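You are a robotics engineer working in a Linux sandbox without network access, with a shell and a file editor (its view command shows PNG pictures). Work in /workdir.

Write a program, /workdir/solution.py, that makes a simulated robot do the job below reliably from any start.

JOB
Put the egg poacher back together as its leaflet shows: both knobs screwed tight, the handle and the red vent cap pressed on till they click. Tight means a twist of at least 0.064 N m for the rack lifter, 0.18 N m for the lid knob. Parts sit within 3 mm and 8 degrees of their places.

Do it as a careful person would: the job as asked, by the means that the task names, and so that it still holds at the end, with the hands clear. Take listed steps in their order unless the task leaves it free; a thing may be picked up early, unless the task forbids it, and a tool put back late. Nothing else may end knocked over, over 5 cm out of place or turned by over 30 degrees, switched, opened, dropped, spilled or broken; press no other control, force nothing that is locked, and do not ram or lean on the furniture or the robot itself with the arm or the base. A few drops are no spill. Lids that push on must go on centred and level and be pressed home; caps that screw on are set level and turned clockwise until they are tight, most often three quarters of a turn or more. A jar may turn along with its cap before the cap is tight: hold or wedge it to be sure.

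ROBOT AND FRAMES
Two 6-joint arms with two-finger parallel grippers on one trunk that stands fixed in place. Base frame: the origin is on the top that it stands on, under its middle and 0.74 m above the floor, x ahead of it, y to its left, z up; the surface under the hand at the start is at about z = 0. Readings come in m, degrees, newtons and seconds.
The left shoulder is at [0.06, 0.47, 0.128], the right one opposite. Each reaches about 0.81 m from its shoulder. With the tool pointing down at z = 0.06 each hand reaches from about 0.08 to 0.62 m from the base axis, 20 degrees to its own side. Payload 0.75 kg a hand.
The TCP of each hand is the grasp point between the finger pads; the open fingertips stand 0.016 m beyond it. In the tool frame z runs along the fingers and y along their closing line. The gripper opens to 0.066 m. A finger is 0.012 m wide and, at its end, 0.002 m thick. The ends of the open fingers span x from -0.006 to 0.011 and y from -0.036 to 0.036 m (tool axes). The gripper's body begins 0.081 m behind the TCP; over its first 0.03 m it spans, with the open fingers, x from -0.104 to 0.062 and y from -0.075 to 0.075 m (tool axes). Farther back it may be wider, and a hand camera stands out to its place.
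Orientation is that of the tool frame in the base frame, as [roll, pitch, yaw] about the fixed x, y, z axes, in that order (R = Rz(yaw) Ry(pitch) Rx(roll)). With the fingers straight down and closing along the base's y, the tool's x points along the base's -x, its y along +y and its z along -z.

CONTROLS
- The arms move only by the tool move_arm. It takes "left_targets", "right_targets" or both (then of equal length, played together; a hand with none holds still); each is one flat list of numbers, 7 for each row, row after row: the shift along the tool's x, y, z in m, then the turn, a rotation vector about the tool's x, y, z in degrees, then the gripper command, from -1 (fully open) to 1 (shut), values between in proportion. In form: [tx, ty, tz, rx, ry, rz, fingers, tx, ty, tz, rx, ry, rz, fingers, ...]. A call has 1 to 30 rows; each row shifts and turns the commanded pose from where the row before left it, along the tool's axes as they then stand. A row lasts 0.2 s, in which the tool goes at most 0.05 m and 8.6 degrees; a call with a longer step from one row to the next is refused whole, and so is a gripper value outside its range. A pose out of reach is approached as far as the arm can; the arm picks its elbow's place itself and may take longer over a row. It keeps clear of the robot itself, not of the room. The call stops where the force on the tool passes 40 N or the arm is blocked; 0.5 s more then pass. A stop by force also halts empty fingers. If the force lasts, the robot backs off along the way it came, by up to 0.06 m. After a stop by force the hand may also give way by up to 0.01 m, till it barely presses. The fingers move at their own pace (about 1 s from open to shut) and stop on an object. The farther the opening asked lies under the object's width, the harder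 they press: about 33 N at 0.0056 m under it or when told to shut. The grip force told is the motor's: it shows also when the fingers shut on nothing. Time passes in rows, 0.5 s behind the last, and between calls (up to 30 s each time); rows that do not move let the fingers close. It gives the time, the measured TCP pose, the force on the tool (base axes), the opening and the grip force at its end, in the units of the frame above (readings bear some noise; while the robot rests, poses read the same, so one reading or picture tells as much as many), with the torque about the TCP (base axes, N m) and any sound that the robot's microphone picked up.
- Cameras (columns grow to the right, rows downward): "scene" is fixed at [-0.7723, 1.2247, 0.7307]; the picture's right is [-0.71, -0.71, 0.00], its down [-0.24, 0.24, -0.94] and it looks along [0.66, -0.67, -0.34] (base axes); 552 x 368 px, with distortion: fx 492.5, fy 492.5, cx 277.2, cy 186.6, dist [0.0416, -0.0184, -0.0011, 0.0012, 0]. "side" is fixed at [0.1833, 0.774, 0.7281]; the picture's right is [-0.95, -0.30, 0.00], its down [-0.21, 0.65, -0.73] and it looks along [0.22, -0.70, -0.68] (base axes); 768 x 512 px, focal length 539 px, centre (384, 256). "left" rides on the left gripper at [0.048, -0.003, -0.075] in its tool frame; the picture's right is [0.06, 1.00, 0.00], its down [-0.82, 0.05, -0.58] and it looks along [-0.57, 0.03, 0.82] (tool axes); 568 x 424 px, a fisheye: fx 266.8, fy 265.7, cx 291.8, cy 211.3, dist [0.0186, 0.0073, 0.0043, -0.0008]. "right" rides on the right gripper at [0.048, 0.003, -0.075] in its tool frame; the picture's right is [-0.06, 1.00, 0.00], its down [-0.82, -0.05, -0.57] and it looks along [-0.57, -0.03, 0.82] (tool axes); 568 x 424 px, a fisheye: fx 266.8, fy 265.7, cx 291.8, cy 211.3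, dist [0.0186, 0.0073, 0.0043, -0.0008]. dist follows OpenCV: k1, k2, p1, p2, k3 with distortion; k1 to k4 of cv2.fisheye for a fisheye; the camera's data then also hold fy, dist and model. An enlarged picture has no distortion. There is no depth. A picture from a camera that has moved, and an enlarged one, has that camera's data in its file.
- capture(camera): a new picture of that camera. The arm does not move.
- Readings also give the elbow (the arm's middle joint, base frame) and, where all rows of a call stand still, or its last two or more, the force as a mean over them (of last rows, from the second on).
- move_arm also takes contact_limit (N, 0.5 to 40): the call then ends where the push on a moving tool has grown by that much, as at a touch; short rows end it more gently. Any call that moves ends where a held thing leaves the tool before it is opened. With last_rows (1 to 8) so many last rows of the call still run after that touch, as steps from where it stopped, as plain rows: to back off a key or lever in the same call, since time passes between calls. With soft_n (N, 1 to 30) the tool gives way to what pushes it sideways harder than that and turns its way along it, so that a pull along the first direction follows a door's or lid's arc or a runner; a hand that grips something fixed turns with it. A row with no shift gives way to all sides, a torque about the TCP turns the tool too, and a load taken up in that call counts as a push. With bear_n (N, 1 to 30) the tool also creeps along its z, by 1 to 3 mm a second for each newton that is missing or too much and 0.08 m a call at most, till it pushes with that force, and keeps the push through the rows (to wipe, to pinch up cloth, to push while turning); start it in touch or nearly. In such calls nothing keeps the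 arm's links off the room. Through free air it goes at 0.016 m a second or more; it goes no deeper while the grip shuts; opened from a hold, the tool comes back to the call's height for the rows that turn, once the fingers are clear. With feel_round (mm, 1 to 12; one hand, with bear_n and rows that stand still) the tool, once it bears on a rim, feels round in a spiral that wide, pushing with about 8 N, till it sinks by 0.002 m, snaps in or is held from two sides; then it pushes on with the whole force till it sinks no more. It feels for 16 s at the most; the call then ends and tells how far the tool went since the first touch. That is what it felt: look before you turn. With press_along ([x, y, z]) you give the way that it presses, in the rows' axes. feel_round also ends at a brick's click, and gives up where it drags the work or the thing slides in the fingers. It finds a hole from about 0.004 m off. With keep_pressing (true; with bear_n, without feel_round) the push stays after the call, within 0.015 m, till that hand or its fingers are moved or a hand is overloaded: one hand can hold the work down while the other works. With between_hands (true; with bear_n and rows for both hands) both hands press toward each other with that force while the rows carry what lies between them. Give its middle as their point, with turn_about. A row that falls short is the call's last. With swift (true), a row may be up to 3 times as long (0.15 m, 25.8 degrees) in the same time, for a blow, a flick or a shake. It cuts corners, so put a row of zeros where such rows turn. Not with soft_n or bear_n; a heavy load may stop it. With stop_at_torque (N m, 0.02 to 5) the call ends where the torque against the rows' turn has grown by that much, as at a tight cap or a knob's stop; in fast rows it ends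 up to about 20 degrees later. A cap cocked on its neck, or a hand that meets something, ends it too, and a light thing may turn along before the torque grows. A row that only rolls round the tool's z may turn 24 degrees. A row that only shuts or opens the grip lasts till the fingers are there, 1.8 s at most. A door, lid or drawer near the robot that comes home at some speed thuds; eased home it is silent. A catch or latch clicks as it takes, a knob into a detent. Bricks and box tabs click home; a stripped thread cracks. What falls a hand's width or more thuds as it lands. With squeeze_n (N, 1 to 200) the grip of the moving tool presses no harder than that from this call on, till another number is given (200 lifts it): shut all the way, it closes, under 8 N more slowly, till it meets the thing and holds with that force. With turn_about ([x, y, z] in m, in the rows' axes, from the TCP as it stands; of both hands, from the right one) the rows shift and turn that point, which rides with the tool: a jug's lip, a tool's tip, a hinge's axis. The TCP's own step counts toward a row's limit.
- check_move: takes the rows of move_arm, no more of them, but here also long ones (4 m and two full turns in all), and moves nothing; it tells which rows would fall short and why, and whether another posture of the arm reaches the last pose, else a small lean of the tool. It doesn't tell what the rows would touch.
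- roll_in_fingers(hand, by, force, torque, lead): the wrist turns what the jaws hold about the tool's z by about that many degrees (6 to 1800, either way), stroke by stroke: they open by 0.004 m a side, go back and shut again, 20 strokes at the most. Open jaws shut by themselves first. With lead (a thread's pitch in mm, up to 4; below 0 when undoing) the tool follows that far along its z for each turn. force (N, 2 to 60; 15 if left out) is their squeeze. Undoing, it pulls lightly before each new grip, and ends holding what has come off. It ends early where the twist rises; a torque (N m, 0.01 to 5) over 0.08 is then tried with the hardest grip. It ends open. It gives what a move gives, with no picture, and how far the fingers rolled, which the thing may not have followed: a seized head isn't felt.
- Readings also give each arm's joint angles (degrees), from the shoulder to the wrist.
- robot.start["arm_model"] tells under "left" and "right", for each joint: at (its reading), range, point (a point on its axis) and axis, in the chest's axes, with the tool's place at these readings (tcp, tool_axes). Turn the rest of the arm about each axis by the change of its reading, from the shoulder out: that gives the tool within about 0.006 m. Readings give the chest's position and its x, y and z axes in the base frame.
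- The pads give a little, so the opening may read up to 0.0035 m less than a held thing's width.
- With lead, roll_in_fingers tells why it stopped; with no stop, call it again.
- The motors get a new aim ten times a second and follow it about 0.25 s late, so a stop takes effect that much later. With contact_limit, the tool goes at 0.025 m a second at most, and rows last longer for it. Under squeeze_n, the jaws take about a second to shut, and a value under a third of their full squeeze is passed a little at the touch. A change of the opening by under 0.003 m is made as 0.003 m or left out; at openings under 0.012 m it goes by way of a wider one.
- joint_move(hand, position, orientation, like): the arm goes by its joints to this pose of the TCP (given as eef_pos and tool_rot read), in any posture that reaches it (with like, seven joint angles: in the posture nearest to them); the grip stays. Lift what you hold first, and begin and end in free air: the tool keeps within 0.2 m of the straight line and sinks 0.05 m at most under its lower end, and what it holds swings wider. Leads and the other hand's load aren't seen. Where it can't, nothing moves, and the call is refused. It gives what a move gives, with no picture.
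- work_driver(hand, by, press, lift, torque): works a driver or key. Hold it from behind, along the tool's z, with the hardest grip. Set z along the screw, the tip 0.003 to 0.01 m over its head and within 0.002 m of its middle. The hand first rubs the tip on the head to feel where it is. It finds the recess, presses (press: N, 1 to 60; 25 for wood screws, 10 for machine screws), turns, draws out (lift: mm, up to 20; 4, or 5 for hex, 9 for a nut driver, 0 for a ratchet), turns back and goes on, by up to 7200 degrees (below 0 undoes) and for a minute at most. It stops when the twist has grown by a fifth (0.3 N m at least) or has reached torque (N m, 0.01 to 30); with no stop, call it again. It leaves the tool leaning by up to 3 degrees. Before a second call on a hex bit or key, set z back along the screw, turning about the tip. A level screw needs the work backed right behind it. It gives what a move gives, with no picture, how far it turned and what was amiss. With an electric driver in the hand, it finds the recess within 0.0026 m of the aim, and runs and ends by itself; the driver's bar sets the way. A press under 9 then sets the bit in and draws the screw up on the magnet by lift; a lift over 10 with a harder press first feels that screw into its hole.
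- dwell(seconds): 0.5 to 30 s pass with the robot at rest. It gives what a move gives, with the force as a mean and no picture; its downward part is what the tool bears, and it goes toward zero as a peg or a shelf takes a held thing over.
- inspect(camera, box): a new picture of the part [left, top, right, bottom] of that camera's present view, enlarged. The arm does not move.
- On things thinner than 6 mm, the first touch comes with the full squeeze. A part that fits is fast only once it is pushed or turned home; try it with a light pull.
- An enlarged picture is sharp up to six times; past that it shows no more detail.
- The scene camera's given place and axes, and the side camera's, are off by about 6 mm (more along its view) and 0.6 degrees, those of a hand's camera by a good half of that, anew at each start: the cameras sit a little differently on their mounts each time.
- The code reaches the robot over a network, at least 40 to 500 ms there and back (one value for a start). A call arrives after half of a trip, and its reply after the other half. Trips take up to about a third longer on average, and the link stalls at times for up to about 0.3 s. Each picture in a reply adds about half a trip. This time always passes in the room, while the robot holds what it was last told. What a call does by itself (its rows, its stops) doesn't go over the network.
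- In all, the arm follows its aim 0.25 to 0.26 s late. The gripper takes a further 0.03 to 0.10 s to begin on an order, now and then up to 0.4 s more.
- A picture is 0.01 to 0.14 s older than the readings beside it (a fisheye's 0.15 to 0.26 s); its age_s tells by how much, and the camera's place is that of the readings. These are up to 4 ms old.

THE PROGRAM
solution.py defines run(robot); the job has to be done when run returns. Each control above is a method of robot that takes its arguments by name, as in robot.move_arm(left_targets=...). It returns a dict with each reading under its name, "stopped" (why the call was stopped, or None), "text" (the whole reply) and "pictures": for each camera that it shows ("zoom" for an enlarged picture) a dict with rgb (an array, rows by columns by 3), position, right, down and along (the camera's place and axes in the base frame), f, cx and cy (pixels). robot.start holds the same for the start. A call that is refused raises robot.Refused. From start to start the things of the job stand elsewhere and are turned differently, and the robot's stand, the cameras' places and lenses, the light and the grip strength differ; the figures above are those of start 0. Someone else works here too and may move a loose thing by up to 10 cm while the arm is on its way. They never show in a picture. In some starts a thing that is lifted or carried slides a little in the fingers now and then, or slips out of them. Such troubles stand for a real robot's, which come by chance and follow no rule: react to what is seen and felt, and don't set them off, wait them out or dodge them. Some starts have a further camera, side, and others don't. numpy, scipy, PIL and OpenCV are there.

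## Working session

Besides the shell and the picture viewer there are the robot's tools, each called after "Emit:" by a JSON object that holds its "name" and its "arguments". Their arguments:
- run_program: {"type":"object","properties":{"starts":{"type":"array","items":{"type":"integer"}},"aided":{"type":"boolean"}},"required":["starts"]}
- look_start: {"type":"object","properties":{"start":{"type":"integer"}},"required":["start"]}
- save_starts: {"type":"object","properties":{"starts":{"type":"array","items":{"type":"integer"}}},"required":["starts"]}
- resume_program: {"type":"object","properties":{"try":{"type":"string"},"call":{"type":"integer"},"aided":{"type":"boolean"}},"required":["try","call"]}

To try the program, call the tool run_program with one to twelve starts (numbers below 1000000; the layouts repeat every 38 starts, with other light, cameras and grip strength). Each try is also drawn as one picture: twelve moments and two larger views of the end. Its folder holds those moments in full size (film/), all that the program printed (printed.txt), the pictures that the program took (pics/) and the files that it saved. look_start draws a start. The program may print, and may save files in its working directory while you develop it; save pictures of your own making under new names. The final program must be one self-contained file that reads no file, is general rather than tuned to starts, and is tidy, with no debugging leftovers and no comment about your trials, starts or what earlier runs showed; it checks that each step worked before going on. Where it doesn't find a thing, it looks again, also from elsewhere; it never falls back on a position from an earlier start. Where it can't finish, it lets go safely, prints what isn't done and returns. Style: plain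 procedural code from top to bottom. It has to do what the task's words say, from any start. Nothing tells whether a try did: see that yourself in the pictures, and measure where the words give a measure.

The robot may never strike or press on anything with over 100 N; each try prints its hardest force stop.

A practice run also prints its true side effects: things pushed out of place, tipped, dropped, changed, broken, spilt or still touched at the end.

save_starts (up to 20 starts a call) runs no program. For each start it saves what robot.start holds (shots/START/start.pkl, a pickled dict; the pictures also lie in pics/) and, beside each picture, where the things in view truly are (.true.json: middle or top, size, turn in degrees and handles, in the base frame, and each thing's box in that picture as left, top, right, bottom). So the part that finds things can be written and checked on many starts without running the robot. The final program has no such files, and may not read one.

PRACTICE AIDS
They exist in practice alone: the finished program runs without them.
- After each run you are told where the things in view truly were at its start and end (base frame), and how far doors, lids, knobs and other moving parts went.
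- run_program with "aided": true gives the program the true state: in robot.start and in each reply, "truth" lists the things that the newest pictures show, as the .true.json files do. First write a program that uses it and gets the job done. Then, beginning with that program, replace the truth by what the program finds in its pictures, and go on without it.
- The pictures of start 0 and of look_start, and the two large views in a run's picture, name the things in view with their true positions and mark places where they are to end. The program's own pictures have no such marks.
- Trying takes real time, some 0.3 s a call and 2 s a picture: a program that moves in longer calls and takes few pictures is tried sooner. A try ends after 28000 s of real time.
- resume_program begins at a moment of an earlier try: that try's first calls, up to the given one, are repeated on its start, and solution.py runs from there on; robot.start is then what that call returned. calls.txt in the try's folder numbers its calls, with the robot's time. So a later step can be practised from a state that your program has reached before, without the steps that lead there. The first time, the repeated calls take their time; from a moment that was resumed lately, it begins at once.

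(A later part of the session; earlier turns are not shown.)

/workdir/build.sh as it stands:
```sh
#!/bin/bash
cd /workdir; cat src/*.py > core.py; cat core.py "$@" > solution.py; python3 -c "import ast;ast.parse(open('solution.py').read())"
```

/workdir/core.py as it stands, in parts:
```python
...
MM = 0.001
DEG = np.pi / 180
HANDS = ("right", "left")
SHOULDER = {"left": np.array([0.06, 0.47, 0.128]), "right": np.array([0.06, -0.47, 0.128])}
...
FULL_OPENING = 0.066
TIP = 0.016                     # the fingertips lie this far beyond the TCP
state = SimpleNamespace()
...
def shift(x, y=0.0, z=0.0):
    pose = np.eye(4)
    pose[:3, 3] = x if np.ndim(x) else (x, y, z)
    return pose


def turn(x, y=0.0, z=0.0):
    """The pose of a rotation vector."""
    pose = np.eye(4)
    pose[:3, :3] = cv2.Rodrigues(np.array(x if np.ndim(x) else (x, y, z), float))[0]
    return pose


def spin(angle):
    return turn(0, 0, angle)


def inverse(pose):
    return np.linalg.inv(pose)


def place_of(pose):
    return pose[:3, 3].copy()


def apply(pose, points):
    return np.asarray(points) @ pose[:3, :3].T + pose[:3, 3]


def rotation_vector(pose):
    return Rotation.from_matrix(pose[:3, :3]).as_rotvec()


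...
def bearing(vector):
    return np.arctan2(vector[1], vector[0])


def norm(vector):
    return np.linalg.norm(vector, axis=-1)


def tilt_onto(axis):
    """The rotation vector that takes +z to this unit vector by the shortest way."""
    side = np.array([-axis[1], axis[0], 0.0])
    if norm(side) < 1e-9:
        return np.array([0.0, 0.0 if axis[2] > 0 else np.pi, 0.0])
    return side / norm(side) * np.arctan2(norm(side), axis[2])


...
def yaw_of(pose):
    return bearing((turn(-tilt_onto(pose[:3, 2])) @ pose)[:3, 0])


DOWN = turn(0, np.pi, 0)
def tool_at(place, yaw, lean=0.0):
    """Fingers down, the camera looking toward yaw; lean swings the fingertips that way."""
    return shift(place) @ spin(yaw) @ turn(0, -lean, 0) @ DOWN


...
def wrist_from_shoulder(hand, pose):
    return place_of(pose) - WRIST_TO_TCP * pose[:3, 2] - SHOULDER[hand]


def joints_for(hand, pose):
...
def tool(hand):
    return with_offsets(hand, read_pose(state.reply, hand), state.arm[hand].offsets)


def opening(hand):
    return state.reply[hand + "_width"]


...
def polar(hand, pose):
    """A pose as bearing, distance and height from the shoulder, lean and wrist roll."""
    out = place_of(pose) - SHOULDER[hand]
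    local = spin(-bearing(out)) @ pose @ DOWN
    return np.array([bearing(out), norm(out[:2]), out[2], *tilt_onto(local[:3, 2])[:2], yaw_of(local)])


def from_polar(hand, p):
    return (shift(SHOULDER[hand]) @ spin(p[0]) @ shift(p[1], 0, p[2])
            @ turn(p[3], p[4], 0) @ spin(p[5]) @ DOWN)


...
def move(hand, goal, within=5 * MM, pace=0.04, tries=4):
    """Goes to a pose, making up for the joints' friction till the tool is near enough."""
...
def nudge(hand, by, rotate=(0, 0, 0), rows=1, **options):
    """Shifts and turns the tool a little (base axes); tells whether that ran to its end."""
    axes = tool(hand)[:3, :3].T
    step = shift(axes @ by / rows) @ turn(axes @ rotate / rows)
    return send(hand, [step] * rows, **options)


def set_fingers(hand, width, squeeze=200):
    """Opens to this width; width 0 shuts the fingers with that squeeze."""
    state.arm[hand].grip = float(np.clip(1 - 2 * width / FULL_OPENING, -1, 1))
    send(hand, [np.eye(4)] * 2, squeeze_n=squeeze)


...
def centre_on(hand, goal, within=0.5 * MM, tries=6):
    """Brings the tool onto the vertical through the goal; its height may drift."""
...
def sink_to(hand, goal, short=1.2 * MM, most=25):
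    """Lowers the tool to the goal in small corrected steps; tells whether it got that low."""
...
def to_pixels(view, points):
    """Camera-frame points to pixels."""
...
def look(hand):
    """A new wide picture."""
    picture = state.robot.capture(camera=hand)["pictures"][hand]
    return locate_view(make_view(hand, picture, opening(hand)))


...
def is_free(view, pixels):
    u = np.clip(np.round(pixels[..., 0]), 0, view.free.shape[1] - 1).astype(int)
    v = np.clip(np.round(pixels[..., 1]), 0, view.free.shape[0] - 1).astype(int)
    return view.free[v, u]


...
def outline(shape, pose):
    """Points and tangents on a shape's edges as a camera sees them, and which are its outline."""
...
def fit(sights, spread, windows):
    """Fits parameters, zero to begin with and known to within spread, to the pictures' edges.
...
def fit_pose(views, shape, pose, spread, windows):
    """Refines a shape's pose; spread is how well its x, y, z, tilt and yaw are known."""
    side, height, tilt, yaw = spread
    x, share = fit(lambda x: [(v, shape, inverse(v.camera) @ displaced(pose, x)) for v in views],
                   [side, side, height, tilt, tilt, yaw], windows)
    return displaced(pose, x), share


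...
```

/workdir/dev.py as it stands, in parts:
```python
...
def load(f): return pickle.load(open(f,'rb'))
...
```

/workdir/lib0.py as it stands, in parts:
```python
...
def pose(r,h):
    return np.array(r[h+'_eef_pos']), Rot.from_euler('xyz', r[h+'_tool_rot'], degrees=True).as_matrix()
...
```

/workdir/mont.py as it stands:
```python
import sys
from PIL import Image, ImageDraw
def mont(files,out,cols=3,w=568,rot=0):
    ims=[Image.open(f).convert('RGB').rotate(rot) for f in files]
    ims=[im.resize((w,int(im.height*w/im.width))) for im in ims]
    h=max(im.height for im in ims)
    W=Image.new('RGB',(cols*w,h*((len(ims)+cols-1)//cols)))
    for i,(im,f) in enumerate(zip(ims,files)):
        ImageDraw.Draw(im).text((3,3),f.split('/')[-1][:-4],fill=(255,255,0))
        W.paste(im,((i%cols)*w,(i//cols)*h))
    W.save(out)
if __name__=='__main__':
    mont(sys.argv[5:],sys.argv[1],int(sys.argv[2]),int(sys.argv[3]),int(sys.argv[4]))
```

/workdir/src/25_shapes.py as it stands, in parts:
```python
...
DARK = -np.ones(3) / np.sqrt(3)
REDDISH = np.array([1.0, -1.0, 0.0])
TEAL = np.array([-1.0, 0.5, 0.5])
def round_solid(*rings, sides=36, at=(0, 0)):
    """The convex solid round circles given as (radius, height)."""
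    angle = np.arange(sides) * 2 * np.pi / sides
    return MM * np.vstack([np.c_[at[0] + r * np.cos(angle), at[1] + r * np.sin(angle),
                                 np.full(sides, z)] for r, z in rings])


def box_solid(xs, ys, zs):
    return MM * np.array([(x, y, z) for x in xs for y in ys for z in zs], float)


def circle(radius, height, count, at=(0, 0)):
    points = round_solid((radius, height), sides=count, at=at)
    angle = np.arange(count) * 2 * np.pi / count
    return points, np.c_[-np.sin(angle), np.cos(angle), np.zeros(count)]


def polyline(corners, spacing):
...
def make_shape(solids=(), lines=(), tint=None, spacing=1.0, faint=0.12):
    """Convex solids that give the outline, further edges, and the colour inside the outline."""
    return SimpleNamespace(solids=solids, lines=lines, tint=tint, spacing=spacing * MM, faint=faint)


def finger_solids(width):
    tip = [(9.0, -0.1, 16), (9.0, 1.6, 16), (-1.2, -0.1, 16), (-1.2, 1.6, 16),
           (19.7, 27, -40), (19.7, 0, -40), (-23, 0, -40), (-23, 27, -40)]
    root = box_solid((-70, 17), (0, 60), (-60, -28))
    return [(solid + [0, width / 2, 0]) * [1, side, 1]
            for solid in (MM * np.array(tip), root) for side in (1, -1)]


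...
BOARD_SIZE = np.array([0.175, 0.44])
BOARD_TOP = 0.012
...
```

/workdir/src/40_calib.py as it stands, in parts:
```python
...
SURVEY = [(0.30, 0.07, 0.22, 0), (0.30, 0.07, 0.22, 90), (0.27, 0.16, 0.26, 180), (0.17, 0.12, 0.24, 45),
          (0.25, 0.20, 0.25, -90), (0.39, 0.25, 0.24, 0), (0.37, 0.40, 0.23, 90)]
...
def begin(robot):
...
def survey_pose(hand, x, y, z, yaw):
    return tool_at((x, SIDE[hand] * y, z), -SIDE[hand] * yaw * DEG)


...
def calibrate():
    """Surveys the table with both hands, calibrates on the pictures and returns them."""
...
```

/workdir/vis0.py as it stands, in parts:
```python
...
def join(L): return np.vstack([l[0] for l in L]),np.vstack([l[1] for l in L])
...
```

View /workdir/tmp/a.png

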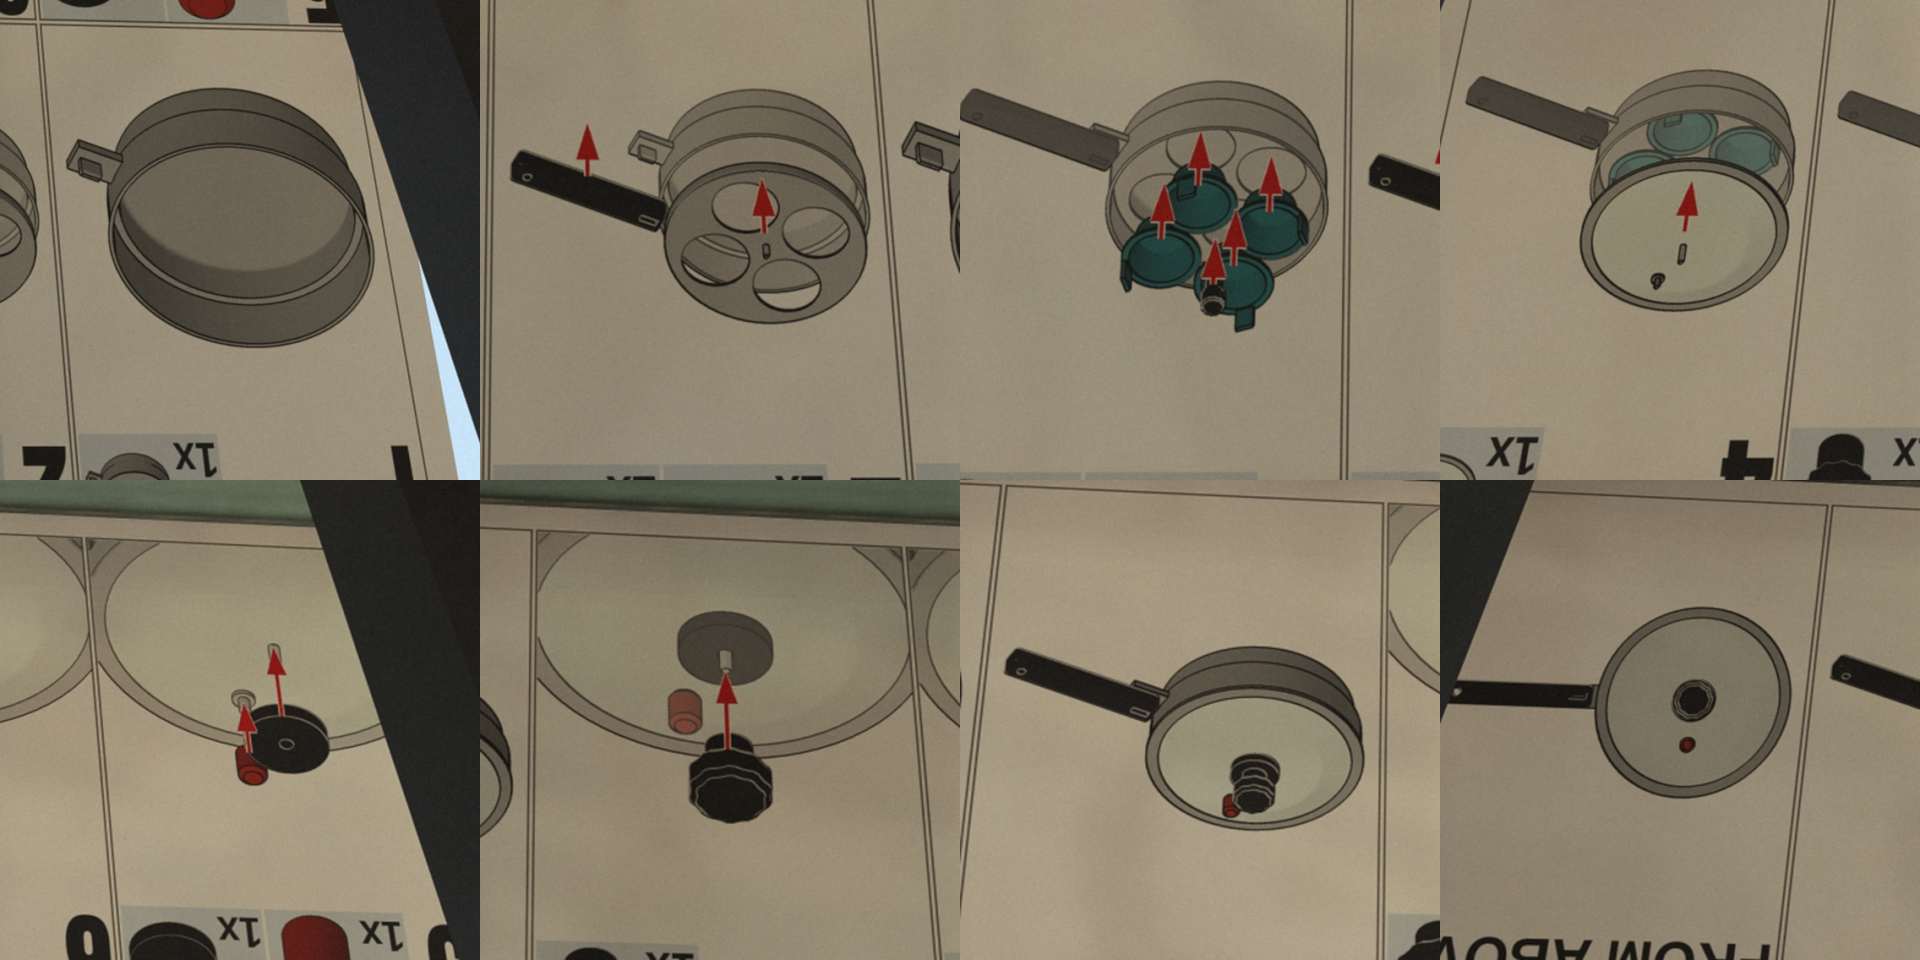

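```bash
cd /workdir && python3 - <<'EOF'
s=open('src/25_shapes.py').read()
s=s.replace('''           (19.7, 27, -40), (19.7, 0, -40), (-23, 0, -40), (-23, 27, -40)]
    root = box_solid((-70, 17), (0, 60), (-60, -28))''','''           (19.7, 27, -40), (19.7, 0, -40), (-23, 0, -40), (-23, 27, -40)]
    root = box_solid((-45, 21), (6, 70), (-62, -27))''')
s=s.rstrip()+'''


def rectangle(x0, x1, y, z):
    return polyline([(x0, -y, z), (x1, -y, z), (x1, y, z), (x0, y, z), (x0, -y, z)], 0.7)


def rounded_box(x, y, z, radius):
    corners = []
    for up in np.linspace(0, np.pi / 2, 4):
        for side in np.linspace(0, np.pi / 2, 4):
            a, b, c = radius * (1 - np.array([np.cos(up) * np.cos(side), np.cos(up) * np.sin(side), np.sin(up)]))
            corners.append(box_solid((a - x, x - a), (b - y, y - b), (c, z - c)))
    return np.vstack(corners)


HOLES = [(35.35 * a, 35.35 * b) for a, b in ((1, 1), (-1, 1), (-1, -1), (1, -1))]
PAN_RIM = [circle(98, 58, 200), circle(95, 58, 200)]
PAN_TAB = polyline([(101, -12, 35.6), (131, -12, 35.6), (131, 12, 35.6), (101, 12, 35.6)], 0.7)
RACK_HOLES = [circle(30.6, 8, 100, at) for at in HOLES]
RACK_STUD = round_solid((3, 8), (3, 18), (2.1, 19))
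LID_STUD = round_solid((3, 23), (3, 39), (2.1, 40))
NIPPLE = round_solid((3, 24.6), (3, 31), (2, 32.5), at=(0, 46))
CUP_BODY = [round_solid((21, 0), (29, 25.7), sides=48), round_solid((34.6, 25.7), (34.6, 27), sides=60)]
CUP_TAB = box_solid((31.7, 34.7), (-7, 7), (27, 43))

SHAPES = {
    "pan": make_shape(lines=PAN_RIM + [PAN_TAB]),
    "rack": make_shape([RACK_STUD], RACK_HOLES + [circle(92.8, 8, 200)], spacing=0.5),
    "lid": make_shape([LID_STUD, NIPPLE], [circle(99.1, 9, 200), circle(88.1, 11, 200),
                                           circle(6, 24.6, 40, (0, 46))], spacing=0.5),
    "cup": make_shape(CUP_BODY + [CUP_TAB], [circle(28.3, 27, 100)], TEAL, 1.5),
    "handle": make_shape([rounded_box(74.4, 11.8, 17.6, 3.8)],
                         [rectangle(-69, -52, 3, 17.6), circle(3.8, 17.6, 24, (61.6, 0))], DARK, 1.5),
    "lifter": make_shape([round_solid((6.9, 0), (6.9, 12)), round_solid((10.4, 12), (10.4, 22), (9, 24.3))],
                         tint=DARK, spacing=0.7),
    "knob": make_shape([round_solid((10.5, 0), (10.5, 11)),
                        round_solid((10.5, 11), (18.6, 16.6), (18.6, 25.8), (15.7, 29.3))], tint=DARK),
    "guard": make_shape([round_solid((22, 0), (22, 8), sides=60)], [circle(3.6, 8, 24)], DARK),
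    "cap": make_shape([round_solid((7.5, 0), (7.5, 13), (4, 14.6))], tint=REDDISH, spacing=0.7),
}
BULK = {kind: list(shape.solids) for kind, shape in SHAPES.items()}
BULK["pan"] += [round_solid((98, 0), (98, 58)), box_solid((98, 131), (-12, 12), (30, 48))]
BULK["rack"] += [round_solid((93, 0), (93, 8))]
BULK["lid"] += [round_solid((99, 0), (99, 11)), round_solid((85, 11), (85, 23))]
POINTS = {kind: np.vstack(solids) for kind, solids in BULK.items()}


'''
open('src/25_shapes.py','w').write(s)
EOF
cat > src/50_plan.py <<'EOF'
# ---------------------------------------------------------------- planning a grasp

# The point that is pinched (part's frame), the same point in the tool's frame, the width there
# (all in mm), and the leans that the tool may have (degrees).
LEANS = (0, 10, -10, 20, -20, 30)
GRIPS = {
    "rack": ((0, 0, 14.5), (3.5, 0, 11), 6, LEANS),
    "lid": ((0, 0, 32), (3.5, 0, 10), 6, LEANS),
    "cup": ((33.2, 0, 38), (3.5, 0, 11), 3, LEANS),
    "handle": ((-56, 0, 10), (3.0, 0, 10), 24, (0,)),
    "lifter": ((0, 0, 17), (0, 0, 8), 21, (0,)),
    "knob": ((0, 0, 21), (0, 0, 7), 37, (0,)),
    "guard": ((0, 0, 5), (3.5, 0, 12.5), 44, LEANS),
    "cap": ((0, 0, 8), (3.5, 0, 11), 15, LEANS),
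}
ANY_YAW = np.arange(24) * 15 * DEG
CELL = 0.002
CORNER = np.array([-0.15, -0.65])


def grasps_of(kind):
    """The tool's poses in a part's frame, each with what its lean costs."""
    on_part, on_tool, _, leans = GRIPS[kind]
    yaws = {"cup": (np.pi / 2, -np.pi / 2), "handle": (np.pi, 0)}.get(kind, ANY_YAW)
    return [(tool_at(MM * np.array(on_part), yaw, lean * DEG) @ shift(-MM * np.array(on_tool)),
             (lean / 15) ** 2 + (lean < 0)) for yaw in yaws for lean in leans]


def cells_of(points):
    return (np.asarray(points)[..., :2] - CORNER) / CELL


def height_map(without=None, margin=3 * MM):
    """How high the table, the fixed things and the parts stand, each widened by the margin."""
    heights = np.zeros((650, 450), np.float32)
    solids = [apply(thing.pose, solid) for thing in state.things if thing is not without
              for solid in BULK[thing.kind]]
    solids += [round_solid((42, 100)), round_solid((20, 900))]
    solids += [round_solid((95, 60), at=place[:2] / MM) for place in SHOULDER.values()]
    solids += [apply(state.board, box_solid((x, 500), (-500, 500), (2 * (x - 170),))) for x in range(190, 300, 10)]
    for solid in sorted(solids, key=lambda solid: solid[:, 2].max()):
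        border = cv2.convexHull(np.round(cells_of(solid)).astype(np.int32))
        cv2.fillConvexPoly(heights, border, float(solid[:, 2].max()))
    size = 2 * round(margin / CELL) + 1
    return cv2.dilate(heights, cv2.getStructuringElement(cv2.MORPH_ELLIPSE, (size, size)))


def height_at(heights, points):
    u, v = np.moveaxis(np.round(cells_of(points)).astype(int), -1, 0)
    return heights[np.clip(v, 0, heights.shape[0] - 1), np.clip(u, 0, heights.shape[1] - 1)]


def ground_at(points):
    on_board = (abs(apply(inverse(state.board), points)[..., :2]) < BOARD_SIZE).all(-1)
    return on_board * BOARD_TOP


def hand_points(width):
    """Points on the underside of the gripper with its fingers this wide open."""
    points = []
    for back in (0, 6, 12, 20, 30, 45, 60, 80):
        for x in np.linspace(-1.2 - 0.4 * back, 9 + 0.2 * back, 4):
            for y in np.linspace(0, 2 + 0.47 * back, 3) + width / MM / 2:
                points += [(x, y, 16 - back), (x, -y, 16 - back)]
    points += [(x, y, -81) for x in np.linspace(-104, 62, 12) for y in np.linspace(-75, 75, 11)]
    points += [(x, y, -68) for x in (40, 60, 78) for y in (-25, 0, 25)]
    return MM * np.array(points)


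def is_clear(points, heights):
    return bool((points[:, 2] > np.maximum(height_at(heights, points), ground_at(points)) - 1.5 * MM).all())


def strain(hand, pose):
    """What it costs the arm to stand at this pose; infinite where it can't."""
    q = joints_for(hand, pose) - state.arm[hand].offsets
    span = norm(wrist_from_shoulder(hand, pose))
    lowest = -8 if hand == "right" else -45
    if span > 0.601 or q[1] < lowest * DEG or abs(q[5]) > 168 * DEG or not 12 * DEG < q[4] < 122 * DEG:
        return np.inf
    return (max(0, span - 0.57) / 0.015) ** 2 + (q[5] / (110 * DEG)) ** 2 + (max(0, 0.25 - span) / 0.03) ** 2


def stroke_strain(hand, pose, rise):
    return max(strain(hand, pose), strain(hand, shift(0, 0, rise) @ pose))


def gap_for(kind):
    """How wide the fingers open to go round a part."""
    return min(GRIPS[kind][2] * MM + 0.016, FULL_OPENING)


def plan(thing, goals, hands=HANDS, grasps=None, goal_is_free=False):
    """The best hand, grasp and goal to take a part to one of these poses, or None."""
    tight, roomy = height_map(thing, 2 * MM), height_map(thing, 7 * MM)
    points = hand_points(gap_for(thing.kind))
    best = None
    for grasp, lean_cost in grasps or grasps_of(thing.kind):
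        pick = thing.pose @ grasp
        if not is_clear(apply(pick, points), tight):
            continue
        pick_cost = lean_cost + 4 * (not is_clear(apply(pick, points), roomy))
        for hand in hands:
            cost = pick_cost + stroke_strain(hand, pick, 0.04)
            if cost >= (best.cost if best else np.inf):
                continue
            for goal in goals:
                total = cost + 2 * stroke_strain(hand, goal @ grasp, 0.03)
                if total < (best.cost if best else np.inf) and (
                        goal_is_free or is_clear(apply(goal @ grasp, points), roomy)):
                    best = SimpleNamespace(cost=total, hand=hand, grasp=grasp, goal=goal)
    return best


EOF
cat > src/60_handle.py <<'EOF'
# ---------------------------------------------------------------- picking and placing

def middle_of(thing):
    points = POINTS[thing.kind]
    return apply(thing.pose, (points.min(0) + points.max(0)) / 2)


def radius_of(thing):
    return float(np.ptp(POINTS[thing.kind], axis=0).max() / 2)


def take_turn(hand):
    """Gives this arm the room by parking the other."""
    if state.working not in (None, hand):
        travel(state.working, survey_pose(state.working, *SURVEY[-1]))
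    state.working = hand


def travel(hand, goal, load=None):
    """Goes to a pose up, across and down, high enough for the fingers and their load."""
    now = tool(hand)
    reach, depth = 0.05, TIP
    if load is not None:
        hanging = [apply(pose @ load.grasp_inverse, POINTS[load.kind]) - place_of(pose) for pose in (now, goal)]
        reach = max(reach, norm(hanging[0][:, :2]).max() + 0.02)
        depth = max(depth, *(-points[:, 2].min() for points in hanging))
    a, b = polar(hand, now), polar(hand, goal)
    path = [place_of(from_polar(hand, a + (b - a) * t)) for t in np.linspace(0, 1, 30)]
    heights = height_map(load)
    heights[heights > 0.15] = 0
    under = max(height_at(heights, path + reach * t * np.array([np.cos(way), np.sin(way), 0])).max()
                for way in ANY_YAW for t in (0, 0.25, 0.5, 0.75, 1))
    level = max(under, BOARD_TOP) + depth + 0.022
    if now[2, 3] < level - 5 * MM:
        move(hand, shift(0, 0, level - now[2, 3]) @ now, within=12 * MM)
    if goal[2, 3] < level:
        move(hand, shift(0, 0, level - goal[2, 3]) @ goal, tries=1)
    move(hand, goal, within=8 * MM)


def refit(thing, views, side=6 * MM, height=1 * MM, tilt=0.3 * DEG, yaw=5 * DEG):
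    """Refines a part's pose from pictures; returns the share of its edges that were found."""
    windows = [window for window in MM * np.array([16, 11, 7, 4, 2.5, 1.5, 1, 0.7]) if window < 2.5 * side]
    thing.pose, share = fit_pose(views, SHAPES[thing.kind], thing.pose, (side, height, tilt, yaw), windows)
    return share


def refit_held(hand, thing):
    """Looks at the part in the fingers and notes how it lies there."""
    held = thing.grasp_inverse
    pinch = MM * np.array(GRIPS[thing.kind][1])
    now = tool(hand)
    view = look_at(hand, apply(now @ held, MM * np.array(GRIPS[thing.kind][0])), min(2.2 * radius_of(thing), 0.07))

    def moved(x):
        return shift(pinch + x[:3]) @ turn(x[3:]) @ shift(-pinch) @ held

    spread = [1.5 * MM, 0.5 * MM, 0.8 * MM, 1 * DEG, 2 * DEG, 2 * DEG]
    x, share = fit(lambda x: [(view, SHAPES[thing.kind], inverse(state.arm[hand].mount) @ moved(x))],
                   spread, MM * np.array([5, 3.5, 2.5, 1.5, 1, 0.7, 0.5]))
    thing.grasp_inverse = moved(x)
    thing.pose = tool(hand) @ thing.grasp_inverse
    return share


def holds(hand, thing):
    return abs(opening(hand) - GRIPS[thing.kind][2] * MM + 1 * MM) < 3 * MM


def pick(hand, thing, grasp):
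    """Takes a part from where it lies and lifts it a little."""
    take_turn(hand)
    travel(hand, shift(0, 0, 0.045) @ thing.pose @ grasp)
    set_fingers(hand, max(gap_for(thing.kind), 0.045))
    view = look_at(hand, middle_of(thing), radius_of(thing) + 0.02)
    refit(thing, [view])
    set_fingers(hand, gap_for(thing.kind))
    goal = thing.pose @ grasp
    centre_on(hand, goal, within=1 * MM)
    sink_to(hand, goal)
    thing.grasp_inverse = inverse(tool(hand)) @ thing.pose
    set_fingers(hand, 0)
    move(hand, shift(0, 0, 0.03) @ tool(hand), within=12 * MM, pace=0.01)
    refit_held(hand, thing)


def let_go(hand, thing, play=8 * MM):
    thing.pose = tool(hand) @ thing.grasp_inverse
    set_fingers(hand, GRIPS[thing.kind][2] * MM + play)
    move(hand, shift(0, 0, 0.04) @ tool(hand), within=12 * MM, pace=0.01)


EOF
cat > devlog.py <<'EOF'
# ---- development only
import pickle, time, sys, os
np.set_printoptions(suppress=True,linewidth=220,precision=1)
_log=open('log.txt','w')
def log(*a):
    print(f"[{state.reply['time']:.0f}]",*a,file=_log); _log.flush()
def P(pose): return f"{place_of(pose)/MM} tilt{tilt_onto(pose[:3,2]*np.sign(pose[2,2]))[:2]/DEG} yaw{yaw_of(pose if pose[2,2]>0 else pose@DOWN)/DEG:.1f}"
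def H(hand):
    r=state.reply; return f"{P(tool(hand))} F{r[hand+'_wrist_force']} T{r[hand+'_torque']} w{r[hand+'_width']} g{r[hand+'_grasp_force']} {r.get('stopped') or ''} {r.get('sound') or ''}"
def slim(v):
    d=dict(vars(v)); d.pop('image',0); d.pop('free',None); return d
_n=[0]
def overlay(view,items):
    im=view.rgb.copy()
    for c in cv2.findContours(view.free.astype(np.uint8),cv2.RETR_LIST,cv2.CHAIN_APPROX_NONE)[0]: cv2.polylines(im,[c],True,(0,120,255),1)
    for shape,T in items:
        uv=to_pixels(view,apply(T,outline(shape,T)[0]))
        for u,v in uv[is_free(view,uv)]: cv2.circle(im,(int(u*16),int(v*16)),10,(255,0,255),-1,cv2.LINE_AA,4)
    return im
def snap(name,view,items=()):
    _n[0]+=1; cv2.imwrite(f'{_n[0]:03d}_{name}.jpg',overlay(view,items)[...,::-1])
def shot(hand,name,things=(),at=None,r=None):
    v=look(hand) if at is None else look_at(hand,at,r); snap(name,v,[(SHAPES[t.kind],inverse(v.camera)@t.pose) for t in things]); pickle.dump(slim(v),open(f'{_n[0]:03d}_{name}.pkl','wb')); return v
_refit=refit
def refit(thing,views,**k):
    old=thing.pose; s=_refit(thing,views,**k)
    log('refit',thing.kind,f'{s:.2f}',(place_of(thing.pose)-place_of(old))/MM,'->',P(thing.pose))
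    if len(views)<3:
        for v in views: snap('fit_'+thing.kind,v,[(SHAPES[thing.kind],inverse(v.camera)@thing.pose)])
    return s
_last={}
_look_at=look_at
def look_at(*a,**k):
    _last['v']=_look_at(*a,**k); return _last['v']
_held=refit_held
def refit_held(hand,thing,*a,**k):
    old=thing.grasp_inverse; s=_held(hand,thing,*a,**k); p=MM*np.array(GRIPS[thing.kind][0])
    log('held',thing.kind,f'{s:.2f}',(apply(thing.grasp_inverse,p)-apply(old,p))/MM,rotation_vector(thing.grasp_inverse@inverse(old))/DEG,'pinch',apply(thing.grasp_inverse,p)/MM,'w',opening(hand))
    snap('held_'+thing.kind,_last['v'],[(SHAPES[thing.kind],inverse(state.arm[hand].mount)@thing.grasp_inverse)]); return s
class Counted:
    def __init__(s,r,n=0): s.r=r; s.n=n; s.start=r.start; s.Refused=r.Refused
    def __getattr__(s,k):
        def f(**a):
            s.n+=1; out=getattr(s.r,k)(**a)
            if k not in('capture','inspect'):
                t=out.get('text','')
                if out.get('stopped') or k!='move_arm' or 'sound' in t.lower() or 'feel_round' in a:
                    print('   call',s.n,k,{x:y for x,y in a.items() if 'targets' not in x},'|',' / '.join(l for l in t.split('\n') if not l.startswith(('left_','right_','chest','time'))),file=_log)
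            return out
        return f
def checkpoint(name):
    state.reply=state.robot.move_arm(right_targets=[0,0,0,0,0,0,state.arm['right'].grip])
    d={k:v for k,v in vars(state).items() if k not in('robot','reply')}; d['n']=state.robot.n
    pickle.dump(d,open(f'cp_{name}.pkl','wb')); log('CHECKPOINT',name,'call',state.robot.n)
def restore(robot,f):
    d=pickle.load(open('/workdir/runs/'+f,'rb')); state.robot=Counted(robot,d.pop('n')); vars(state).update(d); state.reply=robot.start
def TH(kind): return [t for t in state.things if t.kind==kind][0]
def truth_things(robot,views,ref):
    import json,glob
    tr=robot.start['truth']; b=[t for t in tr if t['name']=='poacher board'][0]
    off=state.board@inverse(shift(b['centre'][0],b['centre'][1],0)@spin((b['yaw']+90)*DEG)); state.things=[]
    for t in tr:
        k=t['name'].split()[-1]
        if k in SHAPES:
            p=off@shift(t['centre'][0],t['centre'][1],t['foot_top_z'][0])@spin(t['yaw']*DEG+(np.pi/2 if k=='cup' else 0))@shift(-.016 if k=='pan' else 0)
            th=SimpleNamespace(kind=k,pose=p); state.things.append(th); refit(th,views,side=3*MM,height=.1*MM,tilt=.01*DEG,yaw=1*DEG)
EOF
cat > tmp/e1.py <<'EOF'
def run(robot):
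    robot=Counted(robot)
    begin(robot); state.working=None
    V=calibrate(); truth_things(robot,V,None)
    checkpoint('survey')
    pan=TH('pan'); hand='right'; take_turn(hand)
    way=np.array([-.5,-.866,0]); 
    g=tool_at(place_of(pan.pose)+way*.0965+[0,0,.052],bearing(way)+np.pi/2)@shift(-.0035,0,-.011)
    travel(hand,shift(0,0,.05)@g); log(H(hand))
    refit(pan,[look(hand)]); g=tool_at(place_of(pan.pose)+way*.0965+[0,0,.052],bearing(way)+np.pi/2)@shift(-.0035,0,-.011)
    set_fingers(hand,.022); centre_on(hand,g); log(H(hand)); sink_to(hand,g); log(H(hand),P(g))
    set_fingers(hand,0); log(H(hand)); shot(hand,'rim',[pan])
    for i in range(6):
        nudge(hand,way*.011,rows=2); log(H(hand))
    set_fingers(hand,.022); pan.pose=shift((place_of(tool(hand))-place_of(g))*[1,1,0])@pan.pose; move(hand,shift(0,0,.07)@tool(hand)); set_fingers(hand,.066)
    refit(pan,[look(hand)])
    checkpoint('dragged')
EOF
./build.sh devlog.py tmp/e1.py
```

```text
(no output)
```

Emit:
{"name": "run_program", "arguments": {"starts": [27], "aided": true}}

```text
start 27: the program ran to its end; ended at 105 s after 62 calls; force stops 0; side effects: none; picture: runs/013_start27/film.png
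truly, at the start (base frame, m): poacher pan middle [0.405, -0.001, 0.041], turned -90.0 degrees; poacher rack middle [0.275, -0.25, 0.022], turned -90.0 degrees; poaching cup middle [0.138, 0.323, 0.022], turned 127.0 degrees; poaching cup middle [0.235, 0.213, 0.034], turned -125.0 degrees; poaching cup middle [0.121, 0.102, 0.022], turned 36.0 degrees; poaching cup middle [0.235, 0.009, 0.034], turned -100.0 degrees; poacher lid middle [0.41, 0.25, 0.032], turned -90.0 degrees; finger guard middle [0.205, -0.08, 0.016], turned -90.0 degrees; rack lifter middle [0.265, -0.11, 0.024], turned -90.0 degrees; lid knob middle [0.486, -0.207, 0.027], turned -49.0 degrees; vent cap middle [0.439, 0.383, 0.02], turned 109.0 degrees; poacher handle middle [0.422, -0.23, 0.021], turned -98.0 degrees; poacher board middle [0.35, 0.015, 0.006], turned -90.0 degrees; grease filter leaflet middle [0.644, -0.205, 0.133], turned -90.0 degrees; egg poacher leaflet middle [0.644, 0.235, 0.133], turned -90.0 degrees
truly, at the end (base frame, m): poacher pan middle [0.376, -0.056, 0.041], turned -93.0 degrees; poacher rack middle [0.275, -0.25, 0.022], turned -90.0 degrees; poaching cup middle [0.138, 0.323, 0.022], turned 127.0 degrees; poaching cup middle [0.235, 0.213, 0.034], turned -125.0 degrees; poaching cup middle [0.121, 0.102, 0.022], turned 36.0 degrees; poaching cup middle [0.235, 0.009, 0.034], turned -100.0 degrees; poacher lid middle [0.41, 0.25, 0.032], turned -90.0 degrees; finger guard middle [0.205, -0.08, 0.016], turned -90.0 degrees; rack lifter middle [0.265, -0.11, 0.024], turned -90.0 degrees; lid knob middle [0.486, -0.207, 0.027], turned -49.0 degrees; vent cap middle [0.439, 0.383, 0.02], turned 109.0 degrees; poacher handle middle [0.422, -0.23, 0.021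], turned -98.0 degrees; poacher board middle [0.35, 0.015, 0.006], turned -90.0 degrees; grease filter leaflet middle [0.644, -0.205, 0.133], turned -90.0 degrees; egg poacher leaflet middle [0.644, 0.235, 0.133], turned -90.0 degrees
```

```bash
cd /workdir && cat runs/013_start27/log.txt | cut -c1-220; ls runs/013_start27; python3 mont.py tmp/a.png 3 568 0 runs/013_start27/0*.jpg
```

```text
[61] refit pan 0.55 [-0.4  0.1 -0.3] -> [397.   16.5  11.7] tilt[-0. -0.] yaw-89.8
[61] refit rack 0.83 [-0.3 -0.6  0.2] -> [ 268.1 -249.7   12.2] tilt[-0. -0.] yaw-89.7
[61] refit cup 0.41 [-0.3  1.   0. ] -> [128.9 324.3   0. ] tilt[ 0. -0.] yaw-142.7
[61] refit cup 0.55 [-0.   0.7 -0.1] -> [226.6 214.4  11.9] tilt[-0. -0.] yaw-34.8
[61] refit cup 0.71 [ 0.3  0.9 -0. ] -> [113.3 103.2  -0. ] tilt[ 0. -0.] yaw126.8
[61] refit cup 0.47 [ 0.2  0.7 -0.1] -> [227.6  10.5  11.9] tilt[ 0. -0.] yaw-10.3
[61] refit lid 0.64 [-0.3  0.9 -0.2] -> [401.2 252.3  11.8] tilt[0. 0.] yaw-90.8
[61] refit guard 0.69 [-0.6 -0.5 -0.1] -> [197.1 -79.9  11.9] tilt[ 0. -0.] yaw-89.8
[61] refit lifter 0.57 [-0.  -0.3 -0. ] -> [ 257.8 -109.5   12. ] tilt[-0.  0.] yaw-89.8
[61] refit knob 0.61 [-0.4 -0.5  0. ] -> [ 478.8 -205.8   12. ] tilt[ 0. -0.] yaw-48.7
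[61] refit cap 0.44 [1.1 1.  0. ] -> [431.1 385.5  12. ] tilt[ 0. -0.] yaw109.2
[61] refit handle 0.72 [ 0.1 -0.4  0. ] -> [ 415.4 -229.    12. ] tilt[ 0. -0.] yaw-97.3
[65] CHECKPOINT survey call 32
[70] [349.8 -67.8 126.7] tilt[-0.3 -0.7] yaw-29.4 F[-10.2, -14.3, -4.7] T[0.27, -0.27, -0.02] w0.0659 g0.0  
[70] refit pan 0.80 [-0.7 -0.2  0. ] -> [396.3  16.3  11.8] tilt[-0.  -0.1] yaw-89.8
[78] [351.6 -70.1 124.9] tilt[-0.3  0. ] yaw-30.1 F[2.1, 2.3, 1.6] T[-0.11, 0.05, 0.02] w0.0215 g0.1  
[87] [351.  -69.2  73.1] tilt[0.1 0.2] yaw-29.8 F[0.7, 2.0, 4.6] T[-0.33, 0.15, -0.01] w0.0215 g0.2   [351.1 -69.1  74.8] tilt[0. 0.] yaw-30.0
[89] [350.5 -68.7  73. ] tilt[0.1 0.2] yaw-29.2 F[1.4, 2.0, 7.4] T[-0.22, 0.12, 0.2] w0.0033 g33.1  
[90] [346.8 -74.1  72.8] tilt[ 0.7 -0.3] yaw-29.6 F[12.3, 17.6, 11.1] T[-0.4, 0.22, 0.07] w0.0033 g33.2  
[92] [341.6 -83.3  73.1] tilt[ 0.8 -0.2] yaw-29.7 F[10.6, 17.9, 10.6] T[-0.46, 0.24, 0.01] w0.0033 g32.9  
[93] [335.4 -93.5  72.7] tilt[ 0.6 -0.1] yaw-29.7 F[11.0, 16.3, 9.3] T[-0.4, 0.3, -0.01] w0.0033 g33.3  
[94] [ 330.5 -102.8   72.8] tilt[ 0.7 -0.1] yaw-29.6 F[10.0, 15.6, 9.0] T[-0.4, 0.27, 0.03] w0.0033 g33.1  
[95] [ 324.8 -112.2   72.5] tilt[ 0.7 -0.1] yaw-29.7 F[10.9, 15.1, 8.7] T[-0.37, 0.35, 0.0] w0.0033 g32.3  
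[97] [ 318.6 -122.7   72.4] tilt[ 0.7 -0.1] yaw-29.5 F[10.3, 15.4, 8.5] T[-0.41, 0.22, 0.04] w0.0033 g33.1  
[103] refit pan 0.70 [ 4.6 -2.3  0.2] -> [368.3 -39.8  11.9] tilt[ 0.1 -0.1] yaw-92.4
[105] CHECKPOINT dragged call 62
001_fit_pan.jpg
002_rim.jpg
002_rim.pkl
003_fit_pan.jpg
calls.txt
cp_dragged.pkl
cp_survey.pkl
film
film.png
log.txt
pics
printed.txt
solution.py
```

View /workdir/tmp/a.png

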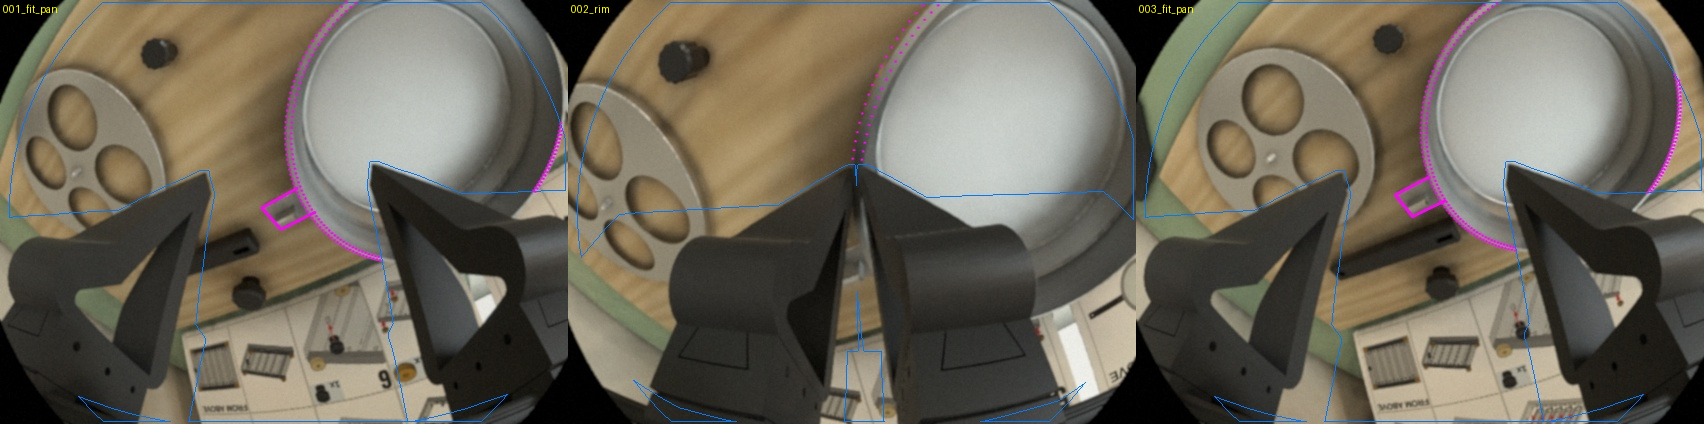

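View /workdir/runs/013_start27/film.png

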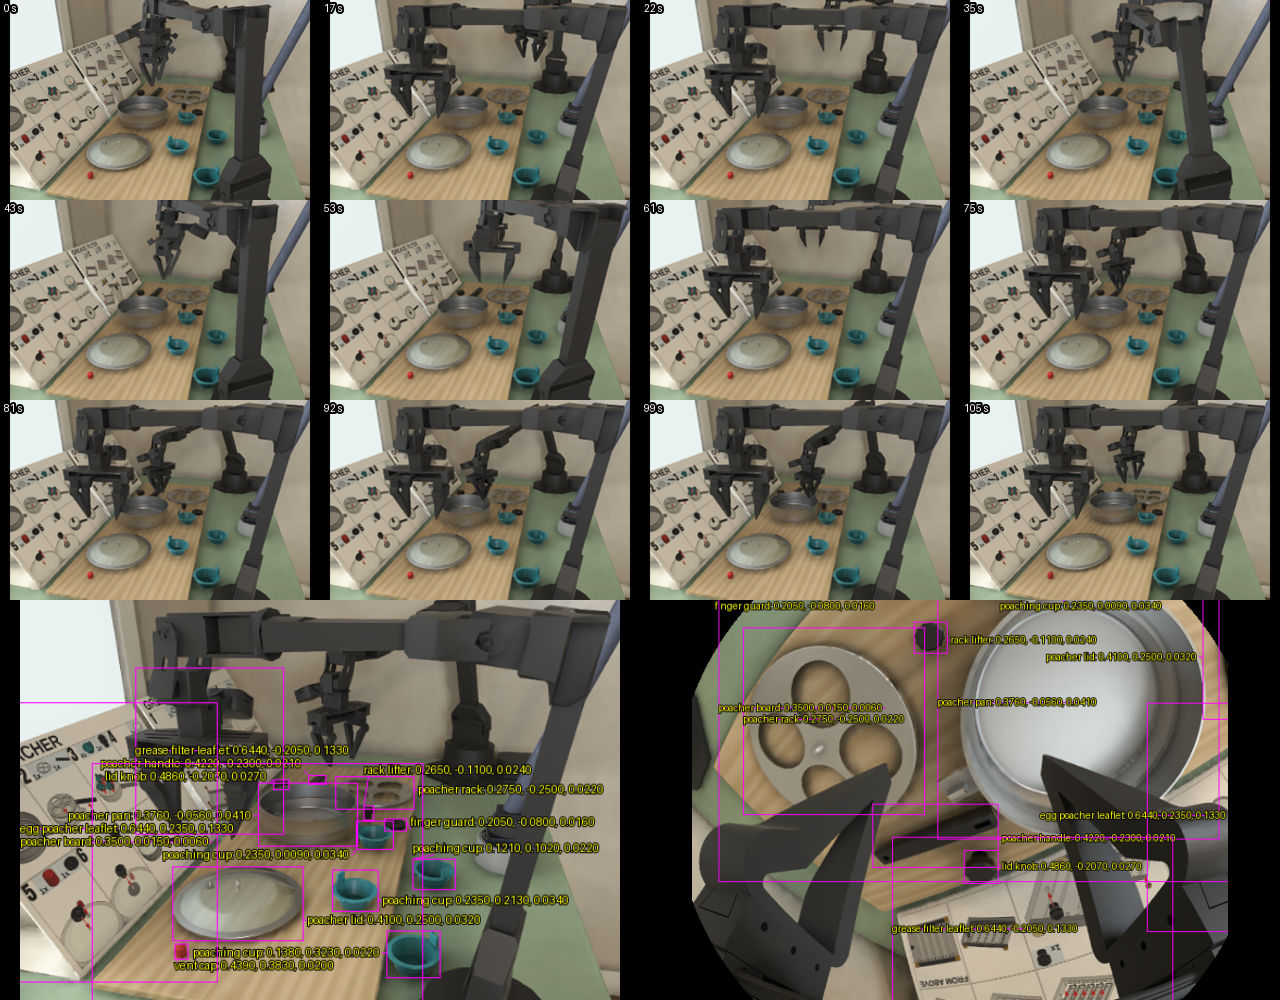

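```bash
cd /workdir && cat > tmp/e2.py <<'EOF'
def run(robot):
    restore(robot,'013_start27/cp_dragged.pkl')
    pan,rack=TH('pan'),TH('rack')
    t=time.time(); seats=[shift(0,0,.030)@spin(k*np.pi/2) for k in range(4)]
    p=plan(rack,[pan.pose@s for s in seats],goal_is_free=True); log('plan',p.hand,p.cost,P(rack.pose@p.grasp),P(p.goal@p.grasp),time.time()-t)
    hand=p.hand; seat=inverse(pan.pose)@p.goal
    pick(hand,rack,p.grasp); log(H(hand))
    travel(hand,shift(0,0,.05)@pan.pose@seat@inverse(rack.grasp_inverse),rack); log(H(hand))
    refit_held(hand,rack); shot(hand,'over',[pan,rack])
    goal=pan.pose@seat@inverse(rack.grasp_inverse)
    centre_on(hand,goal); sink_to(hand,shift(0,0,.034)@goal); log(H(hand),P(goal)); rack.pose=tool(hand)@rack.grasp_inverse; shot(hand,'over',[pan,rack])
    for dz in (.026,.02,.012,.005,0,-.005,-.01):
        ok=sink_to(hand,shift(0,0,dz)@goal); log(dz,ok,H(hand))
        if not ok: break
    refit_held(hand,rack); shot(hand,'in',[pan,rack])
    let_go(hand,rack); set_fingers(hand,.066); v=shot(hand,'after',[pan,rack]); refit(rack,[v],height=3*MM); refit(pan,[v],height=3*MM); log(P(inverse(pan.pose)@rack.pose))
    checkpoint('rack')
EOF
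./build.sh devlog.py tmp/e2.py
```

```text
(no output)
```

Emit:
{"name": "resume_program", "arguments": {"try": "013_start27", "call": 62}}

```text
start 27: the program ran to its end; ended at 180 s after 61 calls; force stops 0; side effects: none; picture: runs/014_start27/film.png
truly, at the start (base frame, m): poacher pan middle [0.405, -0.001, 0.041], turned -90.0 degrees; poacher rack middle [0.275, -0.25, 0.022], turned -90.0 degrees; poaching cup middle [0.138, 0.323, 0.022], turned 127.0 degrees; poaching cup middle [0.235, 0.213, 0.034], turned -125.0 degrees; poaching cup middle [0.121, 0.102, 0.022], turned 36.0 degrees; poaching cup middle [0.235, 0.009, 0.034], turned -100.0 degrees; poacher lid middle [0.41, 0.25, 0.032], turned -90.0 degrees; finger guard middle [0.205, -0.08, 0.016], turned -90.0 degrees; rack lifter middle [0.265, -0.11, 0.024], turned -90.0 degrees; lid knob middle [0.486, -0.207, 0.027], turned -49.0 degrees; vent cap middle [0.439, 0.383, 0.02], turned 109.0 degrees; poacher handle middle [0.422, -0.23, 0.021], turned -98.0 degrees; poacher board middle [0.35, 0.015, 0.006], turned -90.0 degrees; grease filter leaflet middle [0.644, -0.205, 0.133], turned -90.0 degrees; egg poacher leaflet middle [0.644, 0.235, 0.133], turned -90.0 degrees
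truly, at the end (base frame, m): poacher pan middle [0.376, -0.056, 0.041], turned -93.0 degrees; poacher rack middle [0.378, -0.042, 0.05], turned -93.0 degrees; poaching cup middle [0.138, 0.323, 0.022], turned 127.0 degrees; poaching cup middle [0.235, 0.213, 0.034], turned -125.0 degrees; poaching cup middle [0.121, 0.102, 0.022], turned 36.0 degrees; poaching cup middle [0.235, 0.009, 0.034], turned -100.0 degrees; poacher lid middle [0.41, 0.25, 0.032], turned -90.0 degrees; finger guard middle [0.205, -0.08, 0.016], turned -90.0 degrees; rack lifter middle [0.265, -0.11, 0.024], turned -90.0 degrees; lid knob middle [0.486, -0.207, 0.027], turned -49.0 degrees; vent cap middle [0.439, 0.383, 0.02], turned 109.0 degrees; poacher handle middle [0.422, -0.23, 0.021], turned -98.0 degrees; poacher board middle [0.35, 0.015, 0.006], turned -90.0 degrees; grease filter leaflet middle [0.644, -0.205, 0.133], turned -90.0 degrees; egg poacher leaflet middle [0.644, 0.235, 0.133], turned -90.0 degrees
```

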